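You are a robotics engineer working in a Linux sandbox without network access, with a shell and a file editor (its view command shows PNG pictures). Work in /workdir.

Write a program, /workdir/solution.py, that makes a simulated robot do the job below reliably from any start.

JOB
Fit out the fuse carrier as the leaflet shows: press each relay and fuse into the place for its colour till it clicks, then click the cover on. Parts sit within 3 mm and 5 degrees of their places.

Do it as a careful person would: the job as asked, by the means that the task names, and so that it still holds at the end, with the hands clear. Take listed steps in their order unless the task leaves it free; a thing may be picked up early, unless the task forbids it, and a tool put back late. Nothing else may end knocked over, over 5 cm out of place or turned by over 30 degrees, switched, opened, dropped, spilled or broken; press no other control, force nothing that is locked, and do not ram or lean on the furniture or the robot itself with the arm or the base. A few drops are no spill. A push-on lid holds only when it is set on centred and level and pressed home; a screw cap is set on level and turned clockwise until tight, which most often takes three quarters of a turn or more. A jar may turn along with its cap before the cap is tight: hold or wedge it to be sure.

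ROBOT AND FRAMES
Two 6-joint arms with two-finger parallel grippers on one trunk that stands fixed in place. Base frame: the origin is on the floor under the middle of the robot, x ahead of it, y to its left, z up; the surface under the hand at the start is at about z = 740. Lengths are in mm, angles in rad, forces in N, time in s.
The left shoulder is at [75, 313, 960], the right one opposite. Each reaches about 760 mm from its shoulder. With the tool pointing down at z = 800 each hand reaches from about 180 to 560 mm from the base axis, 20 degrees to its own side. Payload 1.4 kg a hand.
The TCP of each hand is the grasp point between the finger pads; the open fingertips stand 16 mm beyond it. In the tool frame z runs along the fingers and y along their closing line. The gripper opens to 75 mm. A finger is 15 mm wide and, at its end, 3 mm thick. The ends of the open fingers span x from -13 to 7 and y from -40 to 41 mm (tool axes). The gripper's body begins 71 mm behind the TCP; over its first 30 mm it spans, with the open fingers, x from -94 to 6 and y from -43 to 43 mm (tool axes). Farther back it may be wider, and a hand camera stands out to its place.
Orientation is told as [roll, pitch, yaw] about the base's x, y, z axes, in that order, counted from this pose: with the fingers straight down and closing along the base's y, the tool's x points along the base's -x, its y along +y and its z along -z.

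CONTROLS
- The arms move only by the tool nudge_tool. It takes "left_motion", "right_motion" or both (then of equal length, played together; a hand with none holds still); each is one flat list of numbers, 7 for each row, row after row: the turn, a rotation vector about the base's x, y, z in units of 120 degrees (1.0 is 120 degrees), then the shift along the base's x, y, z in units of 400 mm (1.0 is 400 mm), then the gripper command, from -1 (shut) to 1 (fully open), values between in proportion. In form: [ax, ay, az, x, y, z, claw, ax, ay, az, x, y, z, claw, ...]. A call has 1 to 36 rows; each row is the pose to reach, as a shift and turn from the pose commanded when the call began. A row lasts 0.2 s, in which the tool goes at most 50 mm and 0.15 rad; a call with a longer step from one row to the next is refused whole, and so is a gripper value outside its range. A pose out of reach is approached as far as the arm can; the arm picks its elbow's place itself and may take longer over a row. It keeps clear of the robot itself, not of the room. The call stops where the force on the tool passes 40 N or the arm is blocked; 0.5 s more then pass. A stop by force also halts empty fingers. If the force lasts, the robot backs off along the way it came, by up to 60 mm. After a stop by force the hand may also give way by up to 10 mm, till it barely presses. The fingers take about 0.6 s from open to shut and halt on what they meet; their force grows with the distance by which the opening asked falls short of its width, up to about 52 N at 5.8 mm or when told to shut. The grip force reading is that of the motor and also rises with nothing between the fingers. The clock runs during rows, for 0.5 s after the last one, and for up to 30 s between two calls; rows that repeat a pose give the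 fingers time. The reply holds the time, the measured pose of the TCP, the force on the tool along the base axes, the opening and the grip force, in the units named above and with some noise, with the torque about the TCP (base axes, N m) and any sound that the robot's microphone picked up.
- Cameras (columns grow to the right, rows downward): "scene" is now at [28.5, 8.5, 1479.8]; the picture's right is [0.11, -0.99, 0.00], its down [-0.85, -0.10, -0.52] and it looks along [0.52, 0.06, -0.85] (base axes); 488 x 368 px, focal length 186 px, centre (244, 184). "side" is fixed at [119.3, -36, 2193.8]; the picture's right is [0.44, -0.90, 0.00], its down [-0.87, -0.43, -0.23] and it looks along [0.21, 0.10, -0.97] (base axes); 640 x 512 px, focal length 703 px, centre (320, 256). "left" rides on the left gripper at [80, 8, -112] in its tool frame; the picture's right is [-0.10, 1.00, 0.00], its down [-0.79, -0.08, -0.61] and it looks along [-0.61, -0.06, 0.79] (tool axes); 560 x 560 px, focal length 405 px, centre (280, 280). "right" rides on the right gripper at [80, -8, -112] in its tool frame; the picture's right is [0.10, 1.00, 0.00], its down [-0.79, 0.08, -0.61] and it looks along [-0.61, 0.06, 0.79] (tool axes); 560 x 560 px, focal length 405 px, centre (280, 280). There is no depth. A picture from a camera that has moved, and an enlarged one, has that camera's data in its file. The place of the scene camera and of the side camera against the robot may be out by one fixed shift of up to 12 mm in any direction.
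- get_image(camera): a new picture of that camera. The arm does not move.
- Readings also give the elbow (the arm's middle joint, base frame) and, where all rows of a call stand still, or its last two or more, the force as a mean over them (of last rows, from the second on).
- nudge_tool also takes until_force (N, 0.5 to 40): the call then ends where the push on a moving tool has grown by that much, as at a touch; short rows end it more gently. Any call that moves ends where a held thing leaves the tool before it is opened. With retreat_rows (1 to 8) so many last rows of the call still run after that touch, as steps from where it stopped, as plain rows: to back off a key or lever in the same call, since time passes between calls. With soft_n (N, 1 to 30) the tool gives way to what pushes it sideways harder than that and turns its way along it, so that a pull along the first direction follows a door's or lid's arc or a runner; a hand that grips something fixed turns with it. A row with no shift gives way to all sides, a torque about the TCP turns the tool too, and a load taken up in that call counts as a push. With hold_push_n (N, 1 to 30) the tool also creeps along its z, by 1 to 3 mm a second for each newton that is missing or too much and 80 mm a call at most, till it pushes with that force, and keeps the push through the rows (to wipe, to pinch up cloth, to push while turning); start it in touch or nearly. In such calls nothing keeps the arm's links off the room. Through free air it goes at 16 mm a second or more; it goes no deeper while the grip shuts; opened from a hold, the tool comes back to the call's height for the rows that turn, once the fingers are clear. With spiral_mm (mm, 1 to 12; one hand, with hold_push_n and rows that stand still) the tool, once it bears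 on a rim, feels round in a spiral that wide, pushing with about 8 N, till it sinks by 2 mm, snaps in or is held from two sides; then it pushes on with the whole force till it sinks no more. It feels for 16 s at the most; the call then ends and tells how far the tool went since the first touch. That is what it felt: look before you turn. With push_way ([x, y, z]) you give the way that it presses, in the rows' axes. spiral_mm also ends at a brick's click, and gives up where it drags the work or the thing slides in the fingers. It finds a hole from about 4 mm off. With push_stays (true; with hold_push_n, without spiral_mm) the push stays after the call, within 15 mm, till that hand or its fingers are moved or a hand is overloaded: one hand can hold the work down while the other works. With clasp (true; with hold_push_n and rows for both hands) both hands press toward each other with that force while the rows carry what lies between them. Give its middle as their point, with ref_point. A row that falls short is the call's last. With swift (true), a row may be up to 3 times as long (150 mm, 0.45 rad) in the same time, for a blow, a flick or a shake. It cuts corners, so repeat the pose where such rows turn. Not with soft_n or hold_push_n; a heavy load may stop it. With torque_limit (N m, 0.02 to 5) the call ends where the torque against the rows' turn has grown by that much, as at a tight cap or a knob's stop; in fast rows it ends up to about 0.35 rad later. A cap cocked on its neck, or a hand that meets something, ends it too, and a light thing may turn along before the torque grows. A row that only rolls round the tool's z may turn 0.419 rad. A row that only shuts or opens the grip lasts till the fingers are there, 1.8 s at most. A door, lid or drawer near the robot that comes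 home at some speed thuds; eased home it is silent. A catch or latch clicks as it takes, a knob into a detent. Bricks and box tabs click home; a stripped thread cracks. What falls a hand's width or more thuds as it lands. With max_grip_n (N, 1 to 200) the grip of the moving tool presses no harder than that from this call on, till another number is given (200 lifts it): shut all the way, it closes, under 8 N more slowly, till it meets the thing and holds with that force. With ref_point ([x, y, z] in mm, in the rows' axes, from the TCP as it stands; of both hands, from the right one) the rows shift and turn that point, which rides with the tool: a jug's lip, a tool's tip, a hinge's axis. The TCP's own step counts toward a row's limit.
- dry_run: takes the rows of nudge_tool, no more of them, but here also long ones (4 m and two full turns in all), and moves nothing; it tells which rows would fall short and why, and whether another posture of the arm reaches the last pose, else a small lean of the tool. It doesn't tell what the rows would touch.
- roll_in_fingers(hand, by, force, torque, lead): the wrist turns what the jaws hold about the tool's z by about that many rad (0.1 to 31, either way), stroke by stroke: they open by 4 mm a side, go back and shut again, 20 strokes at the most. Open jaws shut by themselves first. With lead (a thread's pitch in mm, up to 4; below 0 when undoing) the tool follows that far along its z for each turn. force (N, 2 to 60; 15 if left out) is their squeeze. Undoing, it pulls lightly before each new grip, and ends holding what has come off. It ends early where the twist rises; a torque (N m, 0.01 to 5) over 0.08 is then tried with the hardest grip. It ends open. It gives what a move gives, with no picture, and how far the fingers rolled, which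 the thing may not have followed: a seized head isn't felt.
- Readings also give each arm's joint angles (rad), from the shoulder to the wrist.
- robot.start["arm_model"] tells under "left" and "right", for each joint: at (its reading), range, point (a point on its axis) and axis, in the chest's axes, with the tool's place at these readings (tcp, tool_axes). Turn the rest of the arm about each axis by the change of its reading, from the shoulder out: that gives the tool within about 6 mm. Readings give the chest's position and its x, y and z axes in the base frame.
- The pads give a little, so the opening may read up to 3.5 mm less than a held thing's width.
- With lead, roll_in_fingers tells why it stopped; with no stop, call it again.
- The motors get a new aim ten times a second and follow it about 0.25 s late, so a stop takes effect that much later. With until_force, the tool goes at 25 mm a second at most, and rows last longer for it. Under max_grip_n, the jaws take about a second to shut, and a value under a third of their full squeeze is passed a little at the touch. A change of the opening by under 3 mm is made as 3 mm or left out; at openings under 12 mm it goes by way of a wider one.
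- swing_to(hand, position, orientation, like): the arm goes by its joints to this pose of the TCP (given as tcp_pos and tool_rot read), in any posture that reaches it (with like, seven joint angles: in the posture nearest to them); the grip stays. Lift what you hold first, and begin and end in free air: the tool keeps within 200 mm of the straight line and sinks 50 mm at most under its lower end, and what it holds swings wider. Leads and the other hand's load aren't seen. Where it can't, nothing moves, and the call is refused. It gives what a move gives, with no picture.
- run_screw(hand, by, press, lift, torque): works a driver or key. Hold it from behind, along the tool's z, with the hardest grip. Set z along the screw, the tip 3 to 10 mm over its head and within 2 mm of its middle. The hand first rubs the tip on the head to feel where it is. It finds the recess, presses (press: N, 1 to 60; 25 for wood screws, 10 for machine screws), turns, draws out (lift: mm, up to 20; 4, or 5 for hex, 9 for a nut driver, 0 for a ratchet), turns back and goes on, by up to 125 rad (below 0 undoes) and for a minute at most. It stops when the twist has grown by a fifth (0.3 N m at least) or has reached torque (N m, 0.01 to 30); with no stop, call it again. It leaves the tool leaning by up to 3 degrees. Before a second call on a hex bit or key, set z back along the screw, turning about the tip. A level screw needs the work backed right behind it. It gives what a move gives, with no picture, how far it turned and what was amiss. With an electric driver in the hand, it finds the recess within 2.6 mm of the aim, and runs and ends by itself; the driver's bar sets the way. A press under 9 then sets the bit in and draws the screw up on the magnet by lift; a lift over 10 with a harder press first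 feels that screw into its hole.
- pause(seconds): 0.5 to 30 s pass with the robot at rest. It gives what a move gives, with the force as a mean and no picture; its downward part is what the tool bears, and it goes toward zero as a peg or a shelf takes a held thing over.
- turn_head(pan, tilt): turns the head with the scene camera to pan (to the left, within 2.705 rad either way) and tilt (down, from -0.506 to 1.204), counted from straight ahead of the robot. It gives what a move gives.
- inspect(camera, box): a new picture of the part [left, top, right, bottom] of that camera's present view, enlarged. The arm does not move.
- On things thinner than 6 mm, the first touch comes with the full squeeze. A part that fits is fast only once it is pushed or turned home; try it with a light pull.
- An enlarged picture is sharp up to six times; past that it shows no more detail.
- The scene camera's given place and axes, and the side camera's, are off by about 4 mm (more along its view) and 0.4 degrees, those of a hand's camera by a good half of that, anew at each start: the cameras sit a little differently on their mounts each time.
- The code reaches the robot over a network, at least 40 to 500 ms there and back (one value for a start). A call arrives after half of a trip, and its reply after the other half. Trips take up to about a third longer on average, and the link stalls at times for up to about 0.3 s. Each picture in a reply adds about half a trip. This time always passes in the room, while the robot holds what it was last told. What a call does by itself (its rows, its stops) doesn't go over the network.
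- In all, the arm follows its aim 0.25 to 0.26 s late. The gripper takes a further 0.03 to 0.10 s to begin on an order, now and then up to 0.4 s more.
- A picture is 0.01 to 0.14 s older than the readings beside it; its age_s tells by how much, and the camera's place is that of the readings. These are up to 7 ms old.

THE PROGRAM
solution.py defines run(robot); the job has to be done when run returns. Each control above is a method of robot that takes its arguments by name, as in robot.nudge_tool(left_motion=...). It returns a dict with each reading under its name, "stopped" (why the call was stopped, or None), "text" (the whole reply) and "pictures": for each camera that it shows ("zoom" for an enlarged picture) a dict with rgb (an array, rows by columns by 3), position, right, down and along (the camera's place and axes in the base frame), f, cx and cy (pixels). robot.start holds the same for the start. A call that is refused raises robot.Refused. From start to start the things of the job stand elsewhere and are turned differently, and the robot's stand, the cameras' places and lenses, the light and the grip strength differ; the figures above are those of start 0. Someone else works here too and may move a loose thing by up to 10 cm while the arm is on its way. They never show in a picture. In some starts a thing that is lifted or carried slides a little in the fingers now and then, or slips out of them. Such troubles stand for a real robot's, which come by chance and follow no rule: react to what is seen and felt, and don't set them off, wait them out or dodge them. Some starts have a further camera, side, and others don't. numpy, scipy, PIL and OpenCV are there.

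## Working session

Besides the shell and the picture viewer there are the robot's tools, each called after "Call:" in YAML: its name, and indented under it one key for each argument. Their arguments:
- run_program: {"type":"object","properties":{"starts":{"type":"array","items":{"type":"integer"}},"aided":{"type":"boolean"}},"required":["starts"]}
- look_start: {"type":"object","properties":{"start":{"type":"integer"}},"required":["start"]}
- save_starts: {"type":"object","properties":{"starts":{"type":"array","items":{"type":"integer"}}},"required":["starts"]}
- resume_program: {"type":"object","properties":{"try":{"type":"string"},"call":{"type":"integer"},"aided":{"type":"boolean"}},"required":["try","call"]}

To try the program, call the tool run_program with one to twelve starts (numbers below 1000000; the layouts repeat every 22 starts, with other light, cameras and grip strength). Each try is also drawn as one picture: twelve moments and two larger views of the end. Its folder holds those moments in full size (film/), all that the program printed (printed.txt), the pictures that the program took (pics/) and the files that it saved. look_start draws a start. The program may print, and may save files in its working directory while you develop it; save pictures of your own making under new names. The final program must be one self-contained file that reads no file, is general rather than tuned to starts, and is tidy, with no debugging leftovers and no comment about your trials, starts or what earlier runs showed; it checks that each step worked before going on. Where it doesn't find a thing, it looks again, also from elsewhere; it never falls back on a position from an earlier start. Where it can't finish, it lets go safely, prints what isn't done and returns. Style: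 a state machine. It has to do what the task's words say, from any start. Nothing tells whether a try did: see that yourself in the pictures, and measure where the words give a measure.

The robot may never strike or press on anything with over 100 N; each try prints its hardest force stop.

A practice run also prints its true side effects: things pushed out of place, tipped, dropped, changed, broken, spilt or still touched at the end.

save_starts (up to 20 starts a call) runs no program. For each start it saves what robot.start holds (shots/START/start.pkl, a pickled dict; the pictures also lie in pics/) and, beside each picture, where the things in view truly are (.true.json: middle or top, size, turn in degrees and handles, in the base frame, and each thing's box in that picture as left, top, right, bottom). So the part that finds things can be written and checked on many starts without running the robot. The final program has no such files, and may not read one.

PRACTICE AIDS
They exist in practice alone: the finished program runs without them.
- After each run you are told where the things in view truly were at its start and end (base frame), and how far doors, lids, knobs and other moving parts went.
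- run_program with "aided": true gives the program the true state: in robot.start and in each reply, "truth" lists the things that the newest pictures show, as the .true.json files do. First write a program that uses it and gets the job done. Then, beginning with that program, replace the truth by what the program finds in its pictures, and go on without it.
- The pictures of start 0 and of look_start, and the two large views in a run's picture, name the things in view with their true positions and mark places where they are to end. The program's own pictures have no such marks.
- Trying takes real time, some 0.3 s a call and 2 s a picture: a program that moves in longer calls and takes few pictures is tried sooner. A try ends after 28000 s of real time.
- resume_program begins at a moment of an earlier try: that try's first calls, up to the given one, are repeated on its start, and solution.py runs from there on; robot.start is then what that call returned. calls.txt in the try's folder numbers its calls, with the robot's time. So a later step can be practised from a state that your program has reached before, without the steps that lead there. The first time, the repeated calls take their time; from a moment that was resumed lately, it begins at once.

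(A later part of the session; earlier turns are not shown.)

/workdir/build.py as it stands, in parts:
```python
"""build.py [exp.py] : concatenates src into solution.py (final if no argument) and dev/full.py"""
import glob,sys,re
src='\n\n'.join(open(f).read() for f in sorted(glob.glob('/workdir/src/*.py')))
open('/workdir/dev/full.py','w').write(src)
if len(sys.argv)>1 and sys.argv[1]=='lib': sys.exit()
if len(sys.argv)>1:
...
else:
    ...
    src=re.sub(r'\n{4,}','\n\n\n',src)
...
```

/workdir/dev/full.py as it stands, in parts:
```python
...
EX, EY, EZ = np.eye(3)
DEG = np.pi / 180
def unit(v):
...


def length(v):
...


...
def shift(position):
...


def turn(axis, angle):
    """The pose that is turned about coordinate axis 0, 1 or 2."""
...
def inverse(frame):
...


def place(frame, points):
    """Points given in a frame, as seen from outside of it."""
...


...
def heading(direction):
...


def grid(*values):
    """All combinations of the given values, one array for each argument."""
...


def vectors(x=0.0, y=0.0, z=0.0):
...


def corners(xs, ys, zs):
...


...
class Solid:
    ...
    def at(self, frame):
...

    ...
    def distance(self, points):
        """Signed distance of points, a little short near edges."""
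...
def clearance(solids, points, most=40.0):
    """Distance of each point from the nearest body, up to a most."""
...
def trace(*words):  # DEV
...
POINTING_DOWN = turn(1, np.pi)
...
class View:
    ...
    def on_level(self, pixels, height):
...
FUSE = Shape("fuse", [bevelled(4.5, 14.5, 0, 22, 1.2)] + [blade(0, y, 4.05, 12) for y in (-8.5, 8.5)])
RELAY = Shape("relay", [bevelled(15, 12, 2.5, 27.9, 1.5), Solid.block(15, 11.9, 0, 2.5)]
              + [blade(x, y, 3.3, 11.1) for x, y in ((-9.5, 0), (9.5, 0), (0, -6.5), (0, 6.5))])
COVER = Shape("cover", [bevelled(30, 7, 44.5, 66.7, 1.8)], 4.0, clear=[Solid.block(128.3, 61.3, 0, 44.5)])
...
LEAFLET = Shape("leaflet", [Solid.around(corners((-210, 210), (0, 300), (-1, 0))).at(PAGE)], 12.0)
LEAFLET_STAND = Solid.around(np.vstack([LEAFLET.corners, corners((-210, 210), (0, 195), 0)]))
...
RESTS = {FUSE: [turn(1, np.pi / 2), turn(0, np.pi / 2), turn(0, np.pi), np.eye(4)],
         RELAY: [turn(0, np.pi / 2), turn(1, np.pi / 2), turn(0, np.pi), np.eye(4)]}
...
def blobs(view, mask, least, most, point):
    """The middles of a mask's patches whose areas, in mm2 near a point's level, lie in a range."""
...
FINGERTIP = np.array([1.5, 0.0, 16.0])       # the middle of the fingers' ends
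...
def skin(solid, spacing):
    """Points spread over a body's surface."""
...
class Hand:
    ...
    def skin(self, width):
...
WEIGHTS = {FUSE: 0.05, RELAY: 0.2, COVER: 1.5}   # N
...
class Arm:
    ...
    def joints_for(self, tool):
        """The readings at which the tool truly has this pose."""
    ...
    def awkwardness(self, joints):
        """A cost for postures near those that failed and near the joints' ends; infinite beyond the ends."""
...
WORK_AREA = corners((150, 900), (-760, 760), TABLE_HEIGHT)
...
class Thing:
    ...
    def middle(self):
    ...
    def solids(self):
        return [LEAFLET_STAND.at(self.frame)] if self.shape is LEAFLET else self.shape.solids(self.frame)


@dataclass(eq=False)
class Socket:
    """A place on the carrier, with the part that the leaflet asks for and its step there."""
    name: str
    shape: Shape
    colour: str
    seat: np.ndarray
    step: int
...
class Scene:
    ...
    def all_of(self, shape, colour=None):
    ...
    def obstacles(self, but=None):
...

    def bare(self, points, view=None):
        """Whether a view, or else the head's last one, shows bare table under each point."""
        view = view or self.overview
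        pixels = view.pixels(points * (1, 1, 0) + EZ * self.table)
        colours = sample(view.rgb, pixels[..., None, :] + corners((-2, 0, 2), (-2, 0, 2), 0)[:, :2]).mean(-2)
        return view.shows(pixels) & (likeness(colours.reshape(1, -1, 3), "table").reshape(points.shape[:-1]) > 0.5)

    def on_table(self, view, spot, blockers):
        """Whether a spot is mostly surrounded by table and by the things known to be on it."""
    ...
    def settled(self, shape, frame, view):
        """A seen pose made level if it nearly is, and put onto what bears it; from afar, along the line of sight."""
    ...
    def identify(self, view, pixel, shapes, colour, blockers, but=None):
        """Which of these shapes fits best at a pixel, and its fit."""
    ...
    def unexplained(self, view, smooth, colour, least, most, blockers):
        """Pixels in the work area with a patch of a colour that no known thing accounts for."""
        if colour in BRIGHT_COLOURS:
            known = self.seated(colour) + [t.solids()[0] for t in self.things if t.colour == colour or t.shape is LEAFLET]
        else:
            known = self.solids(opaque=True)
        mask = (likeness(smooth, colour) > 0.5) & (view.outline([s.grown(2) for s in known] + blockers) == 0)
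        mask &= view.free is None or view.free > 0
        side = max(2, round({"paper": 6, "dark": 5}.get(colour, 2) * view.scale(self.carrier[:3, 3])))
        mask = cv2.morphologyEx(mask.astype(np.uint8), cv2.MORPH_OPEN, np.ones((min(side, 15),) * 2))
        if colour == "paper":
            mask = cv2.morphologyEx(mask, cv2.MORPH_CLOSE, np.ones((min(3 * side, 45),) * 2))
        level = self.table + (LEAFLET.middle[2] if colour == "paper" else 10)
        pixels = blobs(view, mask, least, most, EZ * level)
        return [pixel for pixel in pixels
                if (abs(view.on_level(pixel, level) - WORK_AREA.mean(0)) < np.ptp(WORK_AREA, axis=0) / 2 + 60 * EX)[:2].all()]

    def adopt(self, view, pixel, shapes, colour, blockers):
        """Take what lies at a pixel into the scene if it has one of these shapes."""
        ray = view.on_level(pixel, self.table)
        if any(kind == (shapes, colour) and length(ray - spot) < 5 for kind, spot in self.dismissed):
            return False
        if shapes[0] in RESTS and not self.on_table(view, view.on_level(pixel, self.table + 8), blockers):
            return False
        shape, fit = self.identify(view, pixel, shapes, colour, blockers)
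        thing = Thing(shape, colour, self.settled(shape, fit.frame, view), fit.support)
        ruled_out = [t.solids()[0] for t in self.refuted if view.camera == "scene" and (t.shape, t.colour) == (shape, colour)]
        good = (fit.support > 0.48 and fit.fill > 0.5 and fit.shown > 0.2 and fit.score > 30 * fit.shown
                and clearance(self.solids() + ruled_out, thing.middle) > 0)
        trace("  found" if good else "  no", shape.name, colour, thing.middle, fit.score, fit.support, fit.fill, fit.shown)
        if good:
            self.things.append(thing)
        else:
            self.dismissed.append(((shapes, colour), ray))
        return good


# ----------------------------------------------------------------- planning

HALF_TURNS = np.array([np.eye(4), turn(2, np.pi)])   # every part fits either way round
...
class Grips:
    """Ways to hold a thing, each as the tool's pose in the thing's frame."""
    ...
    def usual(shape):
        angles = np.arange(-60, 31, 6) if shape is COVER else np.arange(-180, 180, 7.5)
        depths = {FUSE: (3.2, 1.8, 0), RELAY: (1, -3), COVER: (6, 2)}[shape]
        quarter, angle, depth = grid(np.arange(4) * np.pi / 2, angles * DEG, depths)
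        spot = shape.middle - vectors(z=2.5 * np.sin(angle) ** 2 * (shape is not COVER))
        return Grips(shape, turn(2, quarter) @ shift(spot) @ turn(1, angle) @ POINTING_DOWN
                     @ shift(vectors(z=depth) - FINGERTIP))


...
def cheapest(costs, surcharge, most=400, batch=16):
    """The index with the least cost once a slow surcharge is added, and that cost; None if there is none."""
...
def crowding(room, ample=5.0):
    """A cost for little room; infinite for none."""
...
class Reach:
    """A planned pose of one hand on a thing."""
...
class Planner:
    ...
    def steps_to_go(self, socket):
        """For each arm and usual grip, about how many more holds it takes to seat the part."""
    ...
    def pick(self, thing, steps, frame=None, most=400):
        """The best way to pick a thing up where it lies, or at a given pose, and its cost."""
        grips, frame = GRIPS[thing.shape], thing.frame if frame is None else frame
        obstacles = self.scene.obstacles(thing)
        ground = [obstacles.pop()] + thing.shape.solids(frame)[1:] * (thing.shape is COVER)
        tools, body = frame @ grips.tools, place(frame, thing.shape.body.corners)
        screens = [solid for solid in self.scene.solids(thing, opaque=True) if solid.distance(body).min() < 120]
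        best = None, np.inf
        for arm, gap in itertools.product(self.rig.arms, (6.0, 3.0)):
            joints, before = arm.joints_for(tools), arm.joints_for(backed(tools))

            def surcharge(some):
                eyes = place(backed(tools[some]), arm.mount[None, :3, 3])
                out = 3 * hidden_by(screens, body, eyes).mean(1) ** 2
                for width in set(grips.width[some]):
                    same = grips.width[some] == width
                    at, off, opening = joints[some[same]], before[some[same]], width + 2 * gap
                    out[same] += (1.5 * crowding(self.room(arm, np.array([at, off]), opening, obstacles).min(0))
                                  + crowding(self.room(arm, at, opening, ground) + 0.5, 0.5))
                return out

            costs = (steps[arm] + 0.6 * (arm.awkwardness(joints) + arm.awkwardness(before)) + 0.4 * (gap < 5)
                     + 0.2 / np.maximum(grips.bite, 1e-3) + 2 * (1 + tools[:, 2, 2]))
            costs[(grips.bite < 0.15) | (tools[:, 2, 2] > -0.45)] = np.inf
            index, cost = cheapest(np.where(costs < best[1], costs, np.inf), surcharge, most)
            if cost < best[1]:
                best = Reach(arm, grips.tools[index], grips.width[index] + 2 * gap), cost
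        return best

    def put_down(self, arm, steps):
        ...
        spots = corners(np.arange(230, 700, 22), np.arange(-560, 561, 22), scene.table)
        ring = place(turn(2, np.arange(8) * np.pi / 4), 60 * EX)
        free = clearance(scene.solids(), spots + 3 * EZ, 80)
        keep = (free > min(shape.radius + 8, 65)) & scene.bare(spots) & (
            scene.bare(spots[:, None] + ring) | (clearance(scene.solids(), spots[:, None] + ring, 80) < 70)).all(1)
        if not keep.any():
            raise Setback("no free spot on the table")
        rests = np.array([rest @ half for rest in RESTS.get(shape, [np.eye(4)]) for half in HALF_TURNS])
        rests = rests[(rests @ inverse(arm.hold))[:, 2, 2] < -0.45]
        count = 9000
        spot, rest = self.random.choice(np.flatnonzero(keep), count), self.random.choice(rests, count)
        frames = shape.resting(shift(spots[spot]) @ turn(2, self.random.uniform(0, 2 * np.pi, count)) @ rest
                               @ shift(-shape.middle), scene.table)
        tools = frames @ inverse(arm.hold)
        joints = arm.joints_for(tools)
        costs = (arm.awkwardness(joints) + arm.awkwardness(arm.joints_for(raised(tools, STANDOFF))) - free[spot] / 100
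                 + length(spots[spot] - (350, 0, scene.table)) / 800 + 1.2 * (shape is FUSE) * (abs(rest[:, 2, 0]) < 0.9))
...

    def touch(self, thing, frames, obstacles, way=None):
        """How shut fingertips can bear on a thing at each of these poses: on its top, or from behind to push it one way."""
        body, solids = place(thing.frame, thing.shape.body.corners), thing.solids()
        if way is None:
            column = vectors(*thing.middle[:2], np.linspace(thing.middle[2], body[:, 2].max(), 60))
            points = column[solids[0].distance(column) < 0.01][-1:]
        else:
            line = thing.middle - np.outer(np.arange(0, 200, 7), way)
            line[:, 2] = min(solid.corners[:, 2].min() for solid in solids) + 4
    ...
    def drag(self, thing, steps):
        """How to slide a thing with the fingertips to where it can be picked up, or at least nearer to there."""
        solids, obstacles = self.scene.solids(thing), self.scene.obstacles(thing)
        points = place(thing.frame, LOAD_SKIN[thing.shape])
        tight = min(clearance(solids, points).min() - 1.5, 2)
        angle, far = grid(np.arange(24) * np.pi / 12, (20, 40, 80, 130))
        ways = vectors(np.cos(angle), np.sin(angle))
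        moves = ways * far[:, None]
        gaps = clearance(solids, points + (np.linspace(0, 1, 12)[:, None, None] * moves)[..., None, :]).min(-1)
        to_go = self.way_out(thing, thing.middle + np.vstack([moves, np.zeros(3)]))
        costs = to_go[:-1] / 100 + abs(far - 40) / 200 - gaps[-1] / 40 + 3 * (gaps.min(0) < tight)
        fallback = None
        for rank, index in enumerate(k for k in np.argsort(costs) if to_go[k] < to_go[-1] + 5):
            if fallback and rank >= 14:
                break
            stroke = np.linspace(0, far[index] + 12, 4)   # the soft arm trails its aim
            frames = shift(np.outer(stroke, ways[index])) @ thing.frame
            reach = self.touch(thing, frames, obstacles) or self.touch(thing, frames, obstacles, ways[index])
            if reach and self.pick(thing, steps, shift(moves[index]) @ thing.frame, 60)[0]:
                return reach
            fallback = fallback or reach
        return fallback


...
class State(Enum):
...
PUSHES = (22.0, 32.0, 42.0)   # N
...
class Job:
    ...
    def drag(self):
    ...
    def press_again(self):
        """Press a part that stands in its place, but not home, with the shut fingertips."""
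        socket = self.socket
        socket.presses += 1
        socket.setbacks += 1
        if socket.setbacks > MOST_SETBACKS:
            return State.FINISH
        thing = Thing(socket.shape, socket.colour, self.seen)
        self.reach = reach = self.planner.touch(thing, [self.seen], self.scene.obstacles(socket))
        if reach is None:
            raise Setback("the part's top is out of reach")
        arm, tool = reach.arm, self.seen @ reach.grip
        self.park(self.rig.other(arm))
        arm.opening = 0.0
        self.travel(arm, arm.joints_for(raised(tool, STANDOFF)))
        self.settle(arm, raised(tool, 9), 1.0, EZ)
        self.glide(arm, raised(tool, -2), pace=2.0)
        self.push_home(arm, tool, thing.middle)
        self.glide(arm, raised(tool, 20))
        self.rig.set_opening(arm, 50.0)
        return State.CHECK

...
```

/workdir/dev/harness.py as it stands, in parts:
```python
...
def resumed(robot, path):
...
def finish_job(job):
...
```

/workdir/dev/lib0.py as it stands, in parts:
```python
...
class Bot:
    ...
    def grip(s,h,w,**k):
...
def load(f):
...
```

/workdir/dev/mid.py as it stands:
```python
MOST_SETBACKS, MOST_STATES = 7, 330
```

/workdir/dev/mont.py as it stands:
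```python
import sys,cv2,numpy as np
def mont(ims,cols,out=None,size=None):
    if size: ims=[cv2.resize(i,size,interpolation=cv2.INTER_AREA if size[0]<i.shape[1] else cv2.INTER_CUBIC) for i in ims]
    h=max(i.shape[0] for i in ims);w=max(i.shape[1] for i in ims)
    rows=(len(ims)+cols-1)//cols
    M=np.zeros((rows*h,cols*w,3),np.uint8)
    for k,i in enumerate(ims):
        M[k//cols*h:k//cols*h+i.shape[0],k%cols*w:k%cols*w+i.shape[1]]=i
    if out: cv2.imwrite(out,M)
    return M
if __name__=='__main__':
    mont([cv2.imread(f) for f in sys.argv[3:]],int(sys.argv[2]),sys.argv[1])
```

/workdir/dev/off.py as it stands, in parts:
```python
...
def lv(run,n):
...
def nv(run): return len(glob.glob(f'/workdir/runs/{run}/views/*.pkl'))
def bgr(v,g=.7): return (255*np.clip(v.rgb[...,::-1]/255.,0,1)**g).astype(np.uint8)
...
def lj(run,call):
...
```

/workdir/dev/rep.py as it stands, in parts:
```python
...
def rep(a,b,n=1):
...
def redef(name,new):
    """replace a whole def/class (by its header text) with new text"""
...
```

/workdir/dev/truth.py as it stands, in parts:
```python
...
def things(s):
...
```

```bash
cd /workdir/dev && python u3.py 026; python tr.py 026_start3 740 -150 130 | head; python tr.py 026_start2 740 -200 100 | head;  cd ..; dev/lg 026_start3 235 292 | grep -v TEXT | cut -c1-150; cat dev/show.py
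```

```text
start1 532 fuse [622. 140. 744.] force 3.0 lean 28 x.z -0.24 y.z -0.41 plan [ -1. 141.] got [  1. 124.   0.]
start1 560 fuse [623. 264. 744.] force 0.0 lean 24 x.z -0.20 y.z -0.35 plan [-101.  101.] got [-91.  74.   0.]
start2 302 relay [598. 161. 752.] force 3.0 lean 36 x.z -0.30 y.z -0.51 plan [  36. -138.] got [  39. -126.    0.]
start2 324 relay [637.  35. 752.] force 3.0 lean 36 x.z -0.29 y.z 0.52 plan [-125.  -74.] got [-119.  -67.    0.]
start2 706 fuse [589. 296. 744.] force 3.0 lean 28 x.z -0.47 y.z -0.01 plan [-10.  30.] got [-7. 21.  0.]
start2 975 fuse [415. 335. 750.] force 3.0 lean 0 x.z -0.00 y.z 0.00 plan [-89. -23.] got [-26.  -5.   0.]
start3 238 relay [751. -75. 752.] force 0.0 lean 64 x.z -0.22 y.z -0.87 plan [ -38. -137.] got [ 18. -29.   0.]
start3 266 relay [ 769. -104.  752.] force 0.0 lean 60 x.z 0.01 y.z -0.87 plan [  -2. -140.] got [ 26. -72.   0.]
c9 v1 relay 751 -75 752 y108 t90 cover 692 -224 773 y173 t0
c248 v59 relay 769 -104 752 y142 t90
c276 v62 relay 795 -176 752 y141 t90
c9 v1 cover 702 -185 773 y-179 t0
c178 v47 cover 783 -224 773 y180 t0
c235 v57 255s STATE APPROACH K3 t=345
c235 v57 258s   reach right black [759.75 -71.84 751.84] 0.00 [165.89]
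c238 v58 264s   seen 0.81 0.92 1.00 [ 1.92 -0.67 -0.57 -0.3 -0.52 -1.31] -0.57
c238 v58 264s STATE DRAG K3 t=363
c239 v58 265s   settle [ 1.12 -1.56 2. ]
c240 v58 266s   settle [ 1.5 -1.27 2.19]
c241 v58 266s   settle [ 1.74 -0.61 3.11]
c242 v58 267s   settle [ 1.83 -0.55 2.76]
c245 v58 275s STATE CHOOSE K3 t=382
c263 v60 285s gone relay black [ 725.92 -200.95 751.84] 0.05 0.01 1.00
c263 v60 287s STATE APPROACH K3 t=389
c263 v60 295s   reach right black [774.83 -97.74 751.84] 0.00 [-160.33]
c266 v61 303s   seen 0.74 0.96 1.00 [ 2.6 -1.46 -0.82 -0.22 -0.71 -1.41] -0.79
c266 v61 303s STATE DRAG K3 t=412
c267 v61 304s   settle [ 0.09 -2.01 -0.07]
c268 v61 304s   settle [ 1.17 -2.08 1.7 ]
c269 v61 305s   settle [ 1.52 -1.1 2.39]
c270 v61 306s   settle [0.3 0.64 1.33]
c273 v61 312s STATE CHOOSE K3 t=431
c291 v63 321s gone relay black [ 775.04 -237.92 751.84] 0.03 0.01 1.00
c291 v63 324s STATE APPROACH K3 t=438
c291 v63 334s SETBACK the thing is out of reach
c291 v63 334s STATE RECOVER K3 t=438
c291 v63 334s STATE CHOOSE K3 t=438
from off import *
run=sys.argv[1]; ims=[]
for n in sys.argv[2:]:
    v=lv(run,int(n)); im=bgr(v); k=420/max(im.shape[:2]); im=cv2.resize(im,None,fx=k,fy=k,interpolation=cv2.INTER_AREA)
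    o=np.zeros((420,420,3),np.uint8); o[:im.shape[0],:im.shape[1]]=im; ims.append(label(o,f'{n} {v.camera}'))
c=3 if len(ims)!=4 else 2
while len(ims)%c: ims.append(ims[0]*0)
cv2.imwrite('/workdir/v/m1.png',np.vstack([np.hstack(ims[i:i+c]) for i in range(0,len(ims),c)]))
```

```bash
cd /workdir/dev && python tr.py 026_start3 680 -280 80 | head -5; python - <<'E'
from off import *
ims=[bgr(lv('026_start3',57)),bgr(lv('026_start2',nv('026_start2')))]
ims=[cv2.resize(i,(1000,round(1000*i.shape[0]/i.shape[1])),interpolation=cv2.INTER_AREA)[:400] for i in ims]
cv2.imwrite('/workdir/v/m1.png',np.vstack(ims))
E
```

```text
c9 v1 cover 692 -224 773 y173 t0
c248 v59 cover 673 -331 773 y168 t0
```

View /workdir/v/m1.png

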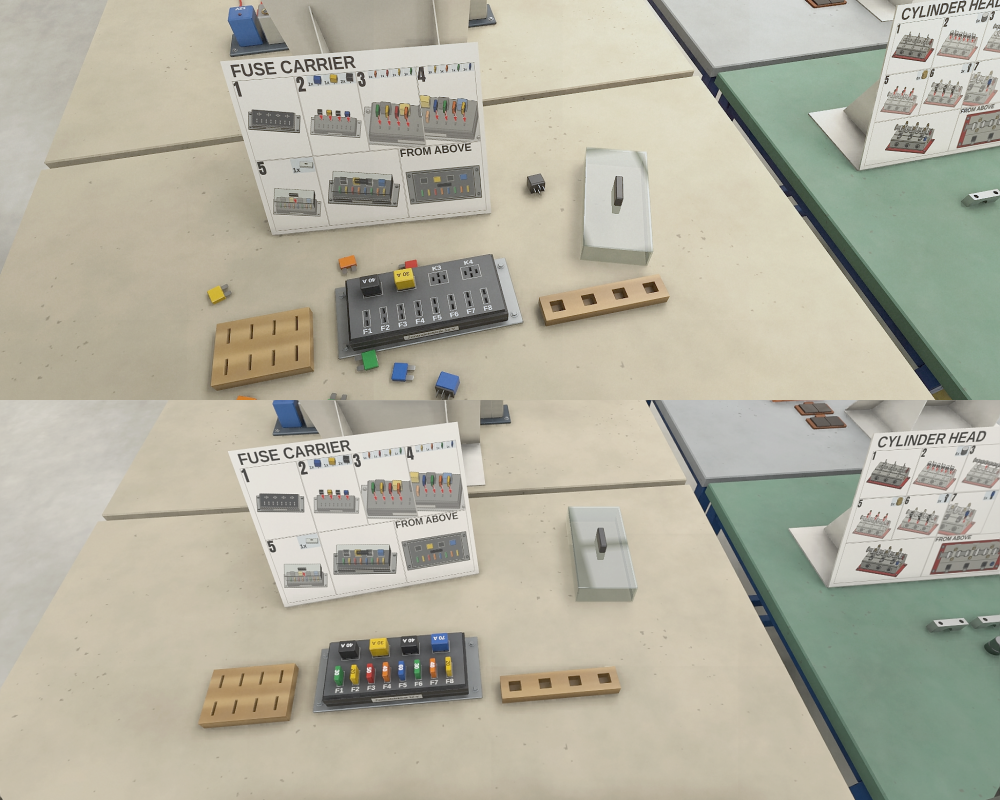

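```bash
cd /workdir/dev && grep -E " (found|no|gone) cover" ../runs/026_start*/log.txt | cut -c1-170 | head -30; python - <<'E'
from off import *
job=lj('026_start3','0235_APPROACH')
print([(t.shape.name,t.colour,t.middle.round()) for t in job.scene.things if t.shape is not FUSE])
E
```

```text
../runs/026_start0/log.txt:c24 v5 14s   no cover dark [ 619.86 -710.79 795.6 ] 165.57 0.29 0.01 1.00
../runs/026_start0/log.txt:c24 v5 14s   no cover dark [498. -15.54 795.6 ] -90.52 0.30 0.02 0.74
../runs/026_start0/log.txt:c24 v5 14s   found cover dark [ 726.41 -193.22 795.6 ] 227.07 0.78 0.59 1.00
../runs/026_start1/log.txt:c24 v5 17s   no cover dark [ 164.31 -134.43 795.6 ] -33.56 0.04 0.45 0.23
../runs/026_start1/log.txt:c24 v5 17s   no cover dark [507.11 -24.12 795.34] 24.30 0.58 0.45 0.51
../runs/026_start1/log.txt:c24 v5 18s   found cover dark [ 651.02 -276.54 795.6 ] 240.89 0.74 0.85 1.00
../runs/026_start2/log.txt:c24 v5 12s   no cover dark [127.56 -41.74 795.6 ] 0.00 0.00 0.45 0.00
../runs/026_start2/log.txt:c24 v5 13s   no cover dark [ 726.35 -606.7 795.6 ] 165.80 0.24 0.02 1.00
../runs/026_start2/log.txt:c24 v5 13s   no cover dark [466.76 193.25 795.6 ] 53.86 0.70 0.45 0.66
../runs/026_start2/log.txt:c24 v5 13s   found cover dark [ 701.82 -180.33 795.6 ] 221.48 0.65 0.88 1.00
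../runs/026_start2/log.txt:c231 v58 240s gone cover dark [ 710.09 -179.06 795.44] 0.07 0.05 1.00
../runs/026_start2/log.txt:c231 v58 241s   no cover dark [ 741.93 -605.29 795.44] 165.07 0.25 0.02 1.00
../runs/026_start2/log.txt:c231 v58 241s   found cover dark [ 791.61 -217.61 795.44] 216.27 0.65 0.86 1.00
../runs/026_start3/log.txt:c27 v5 15s   no cover dark [ 584.88 -686.47 795.6 ] 166.86 0.27 0.01 1.00
../runs/026_start3/log.txt:c27 v5 16s   no cover dark [160.91 34.44 795.6 ] -26.66 0.08 0.45 0.25
../runs/026_start3/log.txt:c27 v5 16s   no cover dark [ 692.96 -208.08 795.6 ] 87.75 0.39 0.16 1.00
../runs/026_start3/log.txt:c27 v5 17s   no cover dark [463.7 125.85 795.6 ] 57.37 0.70 0.45 0.72
../runs/026_start3/log.txt:c27 v5 18s   no cover dark [ 690.88 -222.18 795.6 ] 195.76 0.65 0.49 1.00
../runs/026_start3/log.txt:c123 v33 126s   no cover dark [ 119.24 -344.62 795.44] 28.25 0.87 0.45 0.22
../runs/026_start3/log.txt:c263 v60 285s   no cover dark [ 586.38 -687.02 795.44] 166.88 0.27 0.01 1.00
../runs/026_start3/log.txt:c263 v60 285s   no cover dark [ 119.24 -345.26 795.44] 27.78 0.86 0.45 0.22
../runs/026_start3/log.txt:c263 v60 285s   no cover dark [831.73 59.13 795.44] -66.91 0.12 0.45 0.37
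../runs/026_start3/log.txt:c263 v60 286s   no cover dark [ 675.46 -329.72 795.44] 195.99 0.66 0.49 1.00
../runs/026_start3/log.txt:c291 v63 322s   no cover dark [ 590.52 -686.06 795.44] 165.49 0.27 0.01 1.00
../runs/026_start3/log.txt:c291 v63 322s   no cover dark [ 119.23 -343.31 795.44] 27.74 0.86 0.45 0.22
../runs/026_start3/log.txt:c291 v63 322s   no cover dark [ 680.2 -308.04 795.44] 31.09 0.32 0.01 0.77
../runs/026_start3/log.txt:c291 v63 322s   no cover dark [ 675.47 -329.73 795.44] 195.66 0.66 0.49 1.00
[('leaflet', 'paper', array([738., 238., 870.])), ('fuse rack', 'wood', array([391., 385., 750.])), ('relay rack', 'wood', array([ 482., -178.,  750.])), ('relay', 'blue', array([327.,  83., 752.])), ('relay', 'black', array([760., -72., 752.]))]
```

```bash
cd /workdir/dev && grep -E " (found|no|gone) (relay|fuse) blue" ../runs/026_start0/log.txt | cut -c1-110 | head -24; python tr.py 026_start0 617 99 30 | head -3; echo; grep -E " (found|no|gone) (relay|fuse) orange" ../runs/026_start2/log.txt | awk '{gsub(/\[/,""); if ($7>380 && $7<450 && $8>300 && $8<370) print}' | cut -c1-110 | head -20
```

```text
c24 v5 27s   found fuse blue [259.51 148.95 744.5 ] 71.07 0.74 0.89 1.00
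c24 v5 28s   found fuse blue [630.05 98.97 745.92] 53.95 0.60 0.87 1.00
c349 v79 411s   no relay blue [621.35 110.48 755.33] 95.10 0.63 0.96 0.90
c352 v80 415s   no relay blue [625.34 107.53 752.33] 81.11 0.70 0.95 0.66
c355 v81 422s   no relay blue [625.45 105.02 752.33] 79.83 0.85 0.96 0.30
c379 v87 446s   no relay blue [ 333.22 -681.38 755.33] 44.73 0.45 0.92 0.60
c387 v89 453s   found fuse blue [263.53 156.34 744.83] 69.17 0.79 0.96 0.71
c403 v93 472s   found fuse blue [264.84 156.09 744.83] 74.93 0.64 0.91 1.00
c403 v93 474s   no relay blue [622.87 105.64 752.33] 34.66 0.67 0.90 0.35
c411 v95 484s   found relay blue [ 454.75 -647.07 767.49] 17.43 0.65 0.62 0.45
c432 v99 504s   no relay blue [623.13 108.22 754.88] 95.20 0.66 0.96 0.81
c435 v100 509s   no relay blue [623.51 102.83 755.31] 68.76 0.58 0.97 0.77
c438 v101 514s   found fuse blue [265.21 156.69 744.83] 68.70 0.71 0.89 1.00
c438 v101 515s   no relay blue [624.87 105.95 752.33] 25.71 0.68 0.88 0.34
c462 v107 542s   no relay blue [ 325.22 -677.66 766.63] 50.65 0.42 0.91 0.71
c470 v109 549s   found fuse blue [263.53 155.63 744.83] 79.25 0.78 0.93 0.98
c486 v113 567s   found fuse blue [265.23 157.26 744.83] 55.50 0.71 0.90 0.70
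c523 v121 600s   found fuse blue [264.34 156.92 744.83] 65.27 0.73 0.86 1.00
c523 v121 602s   no relay blue [621.6 110.22 755.33] 96.15 0.63 0.96 0.93
c526 v122 606s   no relay blue [622.15 104.83 754.77] 84.39 0.58 0.96 0.97
c529 v123 612s   no relay blue [625.16 104.9 752.33] 83.11 0.83 0.96 0.33
c561 v131 640s   found fuse blue [262.78 155.26 744.83] 80.65 0.76 0.94 1.00
c611 v142 682s   no fuse blue [ 807.82 -544. 757.14] 16.58 0.66 0.58 0.84
c611 v142 682s   no fuse blue [ 725.08 -567.47 751.33] 3.44 0.50 0.40 1.00
c9 v1 relay 617 99 752 y123 t90
c639 v149 relay 619 97 787 y125 t90

c24 v5 18s   no fuse orange 408.89 338.85 748.5 ] 64.09 0.74 0.98 0.77
c120 v34 119s   no fuse orange 414.18 338.34 748.34] 64.19 0.75 0.98 0.77
c231 v58 242s   no fuse orange 414.14 338.32 748.34] 64.06 0.74 0.98 0.77
c872 v180 892s   no fuse orange 412.5 338.51 748.34] 81.68 0.79 0.95 1.00
c881 v183 901s   no fuse orange 413.37 338.09 748.34] 72.79 0.72 0.98 0.94
c888 v185 909s   no fuse orange 413.54 338.57 748.34] 84.19 0.72 0.98 0.98
c957 v201 972s   no fuse orange 414.13 338.36 748.34] 64.20 0.75 0.98 0.77
c960 v202 978s   no fuse orange 413.44 337.53 748.34] 82.27 0.78 0.96 0.96
c969 v205 991s   found fuse orange 413.1 338.2 752.32] 77.64 0.72 0.98 1.00
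c994 v209 1010s   found fuse orange 387.12 331.82 747.75] 75.81 0.70 0.98 0.99
```

```bash
cd /workdir && python - <<'E'
import json,glob,numpy as np
np.set_printoptions(precision=0,suppress=True,linewidth=200)
for s in range(22):
    T={}
    for f in glob.glob(f'shots/{s}/**/*.true.json',recursive=True):
        d=json.load(open(f)); d=d if isinstance(d,list) else d.get('things',d)
        for t in d: T[(t['name'],tuple(t['centre']))]=t
    g=lambda n:np.array([k[1][:2] for k in T if k[0]==n])
    fr,rr=g('fuse rack'),g('relay rack')
    if not len(fr) or not len(rr): print(s,'-'); continue
    u=(rr[0]-fr[0]); L=np.linalg.norm(u); u/=L; o=fr[0]+u*268; R=np.array([u,[-u[1],u[0]]])
    P=np.vstack([g('blade fuse'),g('relay')]); Q=(P-o)@R.T; C=g('fuse cover')
    far=lambda P:np.minimum(np.hypot(P[:,0]-60,P[:,1]-300),np.hypot(P[:,0]-60,P[:,1]+300))
    print(s,len(P),o,Q.min(0),Q.max(0),(C-o)@R.T,np.sort(far(P))[-3:],far(C))
E
```

```text
0 12 [430. 133.] [-377. -154.] [490. 177.] [[371. 237.]] [541. 551. 592.] [682.]
1 12 [474. -33.] [-412. -245.] [308. 162.] [[254. 176.]] [546. 584. 627.] [592.]
2 12 [433. 191.] [-402. -199.] [306. 163.] [[385. 255.]] [548. 556. 579.] [652.]
3 12 [432. 120.] [-359. -164.] [325. 285.] [[381. 203.]] [499. 508. 727.] [637.]
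4 12 [453.  19.] [-244. -192.] [430. 158.] [[411. 192.]] [541. 562. 625.] [582.]
5 12 [454. -36.] [-446. -162.] [356. 192.] [[321. 185.]] [593. 625. 646.] [527.]
6 12 [515. -68.] [-276. -157.] [350. 170.] [[378. 190.]] [611. 694. 707.] [572.]
7 12 [492. -25.] [-432. -152.] [183. 186.] [[358. 188.]] [526. 596. 683.] [685.]
8 12 [504. -40.] [-412. -140.] [443. 153.] [[278. 206.]] [644. 651. 658.] [592.]
9 12 [459. -45.] [-416. -206.] [340. 174.] [[336. 224.]] [574. 616. 656.] [574.]
10 12 [528.  70.] [-396. -243.] [479.  29.] [[370. 270.]] [488. 516. 523.] [704.]
11 12 [469.  10.] [-424. -192.] [288. 159.] [[348. 211.]] [543. 565. 628.] [638.]
12 12 [459. -84.] [-428. -150.] [204. 174.] [[339. 242.]] [539. 548. 622.] [607.]
13 12 [438. 125.] [-400. -179.] [408. 179.] [[278. 223.]] [528. 536. 544.] [676.]
14 12 [ 462. -123.] [-280. -154.] [359. 269.] [[315. 112.]] [614. 616. 665.] [456.]
15 12 [442. 173.] [-396. -167.] [263. 164.] [[340. 212.]] [504. 505. 577.] [646.]
16 12 [538.  28.] [-329. -202.] [418. 144.] [[391. 203.]] [609. 628. 667.] [702.]
17 12 [433. -97.] [-377. -166.] [469. 183.] [[364. 169.]] [555. 623. 659.] [478.]
18 12 [464. -10.] [-379. -143.] [406. 170.] [[347. 230.]] [536. 564. 626.] [624.]
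19 12 [440. 138.] [-424. -205.] [473. 180.] [[396. 231.]] [533. 546. 562.] [632.]
20 12 [486.  55.] [-303. -194.] [463. 160.] [[347. 197.]] [561. 590. 652.] [665.]
21 12 [497. -18.] [-398. -215.] [321.  88.] [[333. 308.]] [531. 555. 606.] [677.]
```

```bash
cd /workdir && cp dev/full.py dev/full_026.py && cat > dev/e4.py <<'E'
from rep import *
redef('def touch(self, thing','''
    def touch(self, thing, frames, obstacles, points, force=0.0, suits=None):
        """How shut fingertips can be at one of these points and go along with a thing through these poses.

        `suits` tells which turns of the tool will do. Unless they bear down, the fingers begin clear of the thing.
        """
        spot, yaw, lean, roll = grid(range(len(points)), np.arange(-40, 41, 10) * DEG, np.arange(0, 73, 4) * DEG,
                                     np.arange(-105, 106, 15) * DEG)
        best = None, np.inf
        for arm in self.rig.arms:
            turned = turn(2, heading(thing.middle - arm.base) + yaw) @ turn(1, -lean) @ turn(2, roll) @ POINTING_DOWN
            ends = place(turned, corners((-3, 6), (-2.5, 2.5), FINGERTIP[2]))
            bearing = np.exp(ends[..., 2:].min(1, keepdims=True) - ends[..., 2:])
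            tools = shift(points[spot] - (ends * bearing).sum(1) / bearing.sum(1)) @ turned
            joints = arm.joints_for(np.array(frames)[:, None] @ inverse(thing.frame) @ tools)
            costs = arm.awkwardness(joints).mean(0) + lean ** 2 + 0.1 * abs(roll) + 0.05 * spot

            def surcharge(some):
                room = 3 * clearance([] if force else thing.solids(), place(tools[some], arm.hand.skin(0))).min(1) - 4
                for postures in joints[:, some]:
                    clear = room > 0
                    room[clear] = np.minimum(room[clear], self.room(arm, postures[clear], 0, obstacles, caution=0.4) + 1)
                return crowding(room, 8)

            costs = np.where((costs < best[1]) & (suits is None or suits(turned[:, :3, :3])), costs, np.inf)
            index, cost = cheapest(costs, surcharge, 800, 32)
            if cost < best[1]:
                best = Reach(arm, inverse(thing.frame) @ tools[index], 0.0, frames[-1], force), cost
        return best[0]

    def stroke(self, thing, way, far, obstacles):
        """How shut fingertips can slide a thing: by friction on its top, hooked over its far edge, or from behind."""
        frames = shift(np.outer(np.linspace(0, far + 12, 4), way)) @ thing.frame   # the soft arm trails its aim
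        solids, force = thing.solids(), 3 + 3 * WEIGHTS[thing.shape]
        line = thing.middle - np.outer(np.arange(200), way)
        edge = np.flatnonzero(solids[0].distance(line) < 0).max()
        hook = vectors(*line[edge + 7, :2], solids[0].corners[:, 2].max() - 1)
        line[:, 2] = min(solid.corners[:, 2].min() for solid in solids) + (4 if thing.shape is FUSE else 9)
        behind = line[np.flatnonzero(clearance(solids, line) < 6).max(initial=0)::7][:3]

        def pads_down(turned):   # only the pads' ends have the friction to drag with
            return (abs(turned[:, 2, :2]) < 0.52).all(1)

        def leaning_over(turned):
            return (turned[:, 2, 2] > -0.85) & (unit(turned[:, :2, 2]) @ way[:2] < -0.8)

        def facing(turned):   # the fingers' back edge is slanted and would push the thing aside
            return (way @ turned)[:, 0] > -0.4

        return (self.touch(thing, frames, obstacles, thing.top_spots(), force, pads_down)
                or self.touch(thing, frames, obstacles, hook[None], 2.0, leaning_over)
                or self.touch(thing, frames, obstacles, behind, 0.0, facing))
''')
rep('''            stroke = np.linspace(0, far[index] + 12, 4)   # the soft arm trails its aim
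            frames = shift(np.outer(stroke, ways[index])) @ thing.frame
            reach = self.touch(thing, frames, obstacles) or self.touch(thing, frames, obstacles, ways[index])
''','''            reach = self.stroke(thing, ways[index], far[index], obstacles)
''')
rep('''        return [LEAFLET_STAND.at(self.frame)] if self.shape is LEAFLET else self.shape.solids(self.frame)
''','''        return [LEAFLET_STAND.at(self.frame)] if self.shape is LEAFLET else self.shape.solids(self.frame)

    def top_spots(self):
        """Where a fingertip can bear on it from above, first over its middle."""
        column = self.middle + np.outer(np.arange(0, 25, 0.25), EZ)
        spots = column[self.solids()[0].distance(column) < 0.01][-1:]
        if self.shape is COVER:
            spots = np.vstack([spots, place(self.frame, corners((-100, 100), 0, COVER.low[2]))])
        return spots
''')
rep("self.planner.touch(thing, [self.seen], self.scene.obstacles(socket))","self.planner.touch(thing, [self.seen], self.scene.obstacles(socket), thing.top_spots()[:1], PUSHES[0])")
rep('''        angles = np.arange(-60, 31, 6) if shape is COVER else np.arange(-180, 180, 7.5)
        depths = {FUSE: (3.2, 1.8, 0), RELAY: (1, -3), COVER: (6, 2)}[shape]
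        quarter, angle, depth = grid(np.arange(4) * np.pi / 2, angles * DEG, depths)
''','''        angles = np.arange(-66, 31, 6) if shape is COVER else np.arange(-180, 180, 7.5)
        depths = {FUSE: (3.2, 1.8, 0), RELAY: (1, -3), COVER: (6, 2)}[shape]
        quarter, angle, depth = grid(np.arange(4) * np.pi / 2, angles * DEG, depths)
''')
rep('''        spot = shape.middle - vectors(z=2.5 * np.sin(angle) ** 2 * (shape is not COVER))
''','''        spot = shape.middle - vectors(z=2.5 * np.sin(angle) ** 2)
        if shape is COVER:   # a hand that has to lean far takes the handle by its near end
            spot = shape.middle - vectors(x=16 * np.cos(quarter) ** 2 * (angle < -57 * DEG))
''')
rep("costs[(grips.bite < 0.15) | (tools[:, 2, 2] > -0.45)] = np.inf","costs[(grips.bite < 0.15) | (tools[:, 2, 2] > -0.38)] = np.inf")
rep("rests = rests[(rests @ inverse(arm.hold))[:, 2, 2] < -0.45]","rests = rests[(rests @ inverse(arm.hold))[:, 2, 2] < (0 if shape is COVER else -0.45)]")
redef('def adopt(self','''
    def adopt(self, view, pixel, shapes, colour, blockers):
        """Take what lies at a pixel into the scene if it has one of these shapes."""
        ray = view.on_level(pixel, self.table)
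        if any(kind == (shapes, colour) and length(ray - spot) < 5 for kind, spot in self.dismissed):
            return False
        if shapes[0] in RESTS and not self.on_table(view, view.on_level(pixel, self.table + 8), blockers):
            return False
        shape, fit = self.identify(view, pixel, shapes, colour, blockers)
        thing = Thing(shape, colour, self.settled(shape, fit.frame, view), fit.support)
        ruled_out = [t.solids()[0] for t in self.refuted if view.camera == "scene" and (t.shape, t.colour) == (shape, colour)]
        mistaken = next((t for t in self.things if t.colour == colour and t.shape in RESTS and view.camera != "scene"
                         and length(t.middle - thing.middle) < 20), None)
        good = (fit.support > 0.48 and fit.fill > (0.2 if fit.score > 150 else 0.5) and fit.shown > 0.2
                and fit.score > 30 * fit.shown and clearance(self.solids(mistaken) + ruled_out, thing.middle) > -2.5)
        trace("  found" if good else "  no", shape.name, colour, thing.middle, fit.score, fit.support, fit.fill, fit.shown)
        if good:
            self.things = [t for t in self.things if t is not mistaken] + [thing]
        else:
            self.dismissed.append(((shapes, colour), ray))
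        return good
''')
rep('''        pixels = blobs(view, mask, least, most, EZ * level)
        return [pixel for pixel in pixels
                if (abs(view.on_level(pixel, level) - WORK_AREA.mean(0)) < np.ptp(WORK_AREA, axis=0) / 2 + 60 * EX)[:2].all()]
''','''        return [pixel for pixel in blobs(view, mask, least, most, EZ * level) if self.at_hand(view.on_level(pixel, level))]
''')
rep('''    def bare(self, points''','''    def at_hand(self, point):
        """Whether a point lies in the work area, and near enough to the carrier to belong to this job."""
        inside = abs(point - WORK_AREA.mean(0)) < np.ptp(WORK_AREA, axis=0) / 2 + 60 * EX
        return inside[:2].all() and abs(place(inverse(self.carrier), point)[0]) < 620

    def bare(self, points''')
E
cd dev && python e4.py && cd .. && python build.py lib && cd dev && cat > u4.py <<'E'
from off import *
for run,c in (('025_start6','1352_APPROACH'),('025_start6','0551_APPROACH'),('026_start3','0235_APPROACH'),('026_start2','1145_APPROACH')):
  job=lj(run,c); sc=job.scene; pl=job.planner; th=job.thing
  if not sc.all_of(COVER): sc.things.append(Thing(COVER,'dark',shift((699,-222,sc.table))@turn(2,173*DEG)))
  steps=pl.steps_to_go(job.socket)
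  for k in range(8):
    t=time.time(); p=pl.pick(th,steps)
    if p[0]:
        print('pick',p[1],th.middle,Grips(th.shape,p[0].grip[None]).angle/DEG)
        if k: break
    r=pl.drag(th,steps)
    print(th.middle,r and (r.arm.name,r.force,(r.frame-th.frame)[:3,3],(th.frame@r.grip)[2,:3]),time.time()-t)
    if not r: break
    m=(r.frame-th.frame)[:3,3]; th.frame=shift(m-12*unit(m))@th.frame
E
python u4.py
```

```text
[703.43 -18.38 744.28] ('right', 2.0, array([ -36.75, -137.16,    0.  ]), array([-0.59, -0.59, -0.56])) 6.8971641063690186
[ 669.78 -143.95  744.28] ('right', 3.15, array([ -36.75, -137.16,    0.  ]), array([-0.23, -0.41, -0.88])) 0.22698473930358887
pick 4.021876861121491 [ 636.14 -269.52  744.28] [-112.5]
[715.75  83.77 744.28] ('left', 2.0, array([  0., 142.,   0.]), array([-0.39,  0.68, -0.62])) 2.7790679931640625
[715.75 213.77 744.28] ('left', 3.15, array([-100.41,  100.41,    0.  ]), array([ 0.14, -0.51, -0.85])) 1.2317376136779785
[623.82 305.69 744.28] ('left', 3.15, array([-45.03,  26.  ,   0.  ]), array([-0.41,  0.  , -0.91])) 0.14146137237548828
pick 2.6800278374219726 [589.18 325.69 744.28] [67.5]
[759.75 -71.84 751.84] ('right', 2.0, array([-142.,    0.,    0.]), array([-0.  , -0.87, -0.5 ])) 0.21178531646728516
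pick 3.7466912483439487 [629.75 -71.84 751.84] [-127.5]
pick 4.567102196424079 [ 791.61 -217.61  795.44] [-66.]
[ 791.61 -217.61  795.44] ('right', 7.5, array([-142.,    0.,    0.]), array([-0.12,  0.45, -0.88])) 0.22395038604736328
pick 3.734635471550356 [ 661.61 -217.61  795.44] [-36.]
```

```bash
cd /workdir && cat > dev/res.py <<'E'
def run(robot):
    job = resumed(robot, '/workdir/runs/026_start3/states/0235_APPROACH.pkl')
    job.scene.dismissed.clear(); job.state = State.CHOOSE
    globals()['MOST_STATES'] = 9
    finish_job(job)
E
python build.py dev/res.py; sed -n 233,238p runs/026_start3/calls.txt | cut -c1-100
```

```text
233 350.0 s inspect
234 350.4 s inspect
235 350.7 s inspect
236 362.4 s nudge_tool
237 363.3 s swing_to
238 363.5 s inspect
```

Call:
resume_program:
  try: "026_start3"
  call: 235
  aided: true

```text
start 3: the program ran to its end; ended at 435 s after 61 calls; force stops 0; side effects: none; picture: runs/027_start3/film.png
truly, at the start (base frame, mm): blade fuse middle [366.0, 216.0, 747.0], turned -167.0 degrees; blade fuse middle [261.0, 152.0, 744.0], turned -121.0 degrees; blade fuse middle [550.0, 166.0, 748.0], turned 13.0 degrees; blade fuse middle [289.0, 394.0, 744.0], turned -10.0 degrees; blade fuse middle [348.0, 154.0, 744.0], turned 86.0 degrees; blade fuse middle [295.0, 253.0, 744.0], turned 172.0 degrees; blade fuse middle [559.0, 278.0, 744.0], turned 20.0 degrees; blade fuse middle [498.0, 494.0, 744.0], turned -55.0 degrees; relay middle [320.0, -3.0, 752.0], turned -71.0 degrees; relay middle [392.0, -215.0, 752.0], turned 170.0 degrees; relay middle [751.0, -75.0, 752.0], turned 108.0 degrees; relay middle [319.0, 84.0, 752.0], turned 72.0 degrees; fuse cover middle [692.0, -224.0, 773.0], turned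 173.0 degrees; fuse rack middle [390.0, 385.0, 750.0], turned -77.0 degrees; relay rack middle [479.0, -179.0, 750.0], turned -77.0 degrees; leaflet middle [752.0, 238.0, 873.0], turned -83.0 degrees
truly, at the end (base frame, mm): blade fuse middle [366.0, 216.0, 747.0], turned -167.0 degrees; blade fuse middle [261.0, 152.0, 744.0], turned -121.0 degrees; blade fuse middle [550.0, 166.0, 748.0], turned 13.0 degrees; blade fuse middle [289.0, 394.0, 744.0], turned -10.0 degrees; blade fuse middle [348.0, 154.0, 744.0], turned 86.0 degrees; blade fuse middle [295.0, 253.0, 744.0], turned 172.0 degrees; blade fuse middle [559.0, 278.0, 744.0], turned 20.0 degrees; blade fuse middle [498.0, 494.0, 744.0], turned -55.0 degrees; relay middle [481.0, 215.0, 789.0], turned 103.0 degrees; relay middle [493.0, 160.0, 789.0], turned 103.0 degrees; relay middle [356.0, -5.0, 752.0], turned 46.0 degrees; relay middle [319.0, 84.0, 752.0], turned 72.0 degrees; fuse cover middle [692.0, -224.0, 773.0], turned 173.0 degrees; relay rack middle [479.0, -179.0, 750.0], turned -77.0 degrees; fuse rack middle [390.0, 385.0, 750.0], turned -77.0 degrees
Not done: K3, K4, F1, F2, F3, F4, F5, F6, F7, F8, cover
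```

```bash
cd /workdir && dev/sm 027; cd dev; python u3.py 027; cd ..; dev/lg 026_start0 1075 1108 | grep -v TEXT | cut -c1-130; dev/lg 026_start1 780 815 | grep -E "landed|borne" | cut -c1-130
```

```text
027_start3  K3@251:aDagPa 207s
start3 254 relay [751. -75. 752.] force 2.0 lean 60 x.z 0.01 y.z -0.87 plan [-143.    1.] got [-142.    0.    0.]
c1076 v234 1221s   hold right 8.00 0.82 0.79 0.65 [-0.1 0.14 0.11 -0.38 -0. 0.11]
c1078 v235 1223s   settle [0.04 0.44 0.91]
c1079 v235 1224s   landed -0.26 [ 1.11 0.89 12.26] [-0.5 -1.5 1.3]
c1080 v235 1226s   borne 0.14 [ 2. 1.7 11.86] [-0.3 -1.4 2.7]
c1082 v236 1229s   hold right 8.00 0.81 0.79 0.65 [-0.12 0.05 0.17 -0.14 -0. -0.09]
c1084 v237 1231s   settle [1.4 0.53 2.79]
c1085 v237 1232s   settle [ 0.87 -0.02 0.81]
c1086 v237 1233s   landed -0.11 [ 1.56 0.42 12.11] [0.5 0.7 0.9]
c1087 v237 1235s   borne -0.03 [ 2.46 2.37 12.03] [-0.3 1. 4.3]
c1089 v238 1238s   hold right 8.00 0.80 0.79 0.65 [-0.04 0.04 0.07 -0.09 0. -0.09]
c1091 v239 1240s   settle [ 0.85 -0.02 0.89]
c1092 v239 1241s   landed 0.36 [ 0.47 0.45 11.64] [0.6 1.1 2.6]
c1093 v239 1244s   borne 1.04 [ 1.74 1.52 10.96] [-2.1 -1.3 2.8]
c1095 v240 1246s   hold right 8.00 0.83 0.79 0.65 [-0.06 0. 0.05 0.01 -0. -0.12]
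c1097 v241 1248s   settle [ 1.02 -1.18 0.96]
c1098 v241 1249s   settle [ 0.23 -1.69 -0.23]
c1099 v241 1250s   settle [ 0.41 -1.27 0.19]
c1100 v241 1252s   landed 1.14 [ 0.26 -1.58 10.86] [-0.9 0.5 0.8]
c1101 v241 1254s   borne 5.55 [ 0.3 -0.3 6.45] [-0.5 0.9 5.2]
c1101 v241 1254s STATE PRESS F6 t=1880
c1102 v241 1259s   push 22.00 1 [ 0.58 -0.78 -0.25 -0.07 0.08 0.07] [-2.3 -0.4 3.3]
c1104 v241 1260s STATE CHECK F6 t=1889
c1106 v243 1262s   sits F6 True 0.80 0.89 1.00 [-0.1 0.07 0.13 0.3 -0.18 -0.2 ]
c1106 v243 1262s STATE CHOOSE F6 t=1889
c785 v170 945s   landed -0.89 [ 1.21 -0.47 12.89] [-0.5 1.1 1.5]
c786 v170 947s   borne -0.36 [ 1.43 -0.83 12.36] [-1.8 -1.7 6. ]
c793 v172 954s   landed -0.29 [ 1.29 -0.19 12.29] [0.1 1.2 3. ]
c794 v172 956s   borne 0.07 [ 1.41 -0.4 11.93] [-2.5 -0.4 3.1]
c800 v174 963s   landed -0.15 [ 0.84 0.02 12.15] [-1.5 -0.7 1.7]
c801 v174 965s   borne 0.16 [ 0.98 0.18 11.84] [-1. -0.9 4.7]
c808 v176 972s   landed 1.50 [ 0.53 0.16 10.5 ] [-0.3 -0.6 0.9]
c809 v176 974s   borne 6.27 [0.26 0.44 5.73] [-2.3 -0.5 1.7]
```

```bash
cd /workdir && python build.py dev/mid.py
```

```text
(no output)
```

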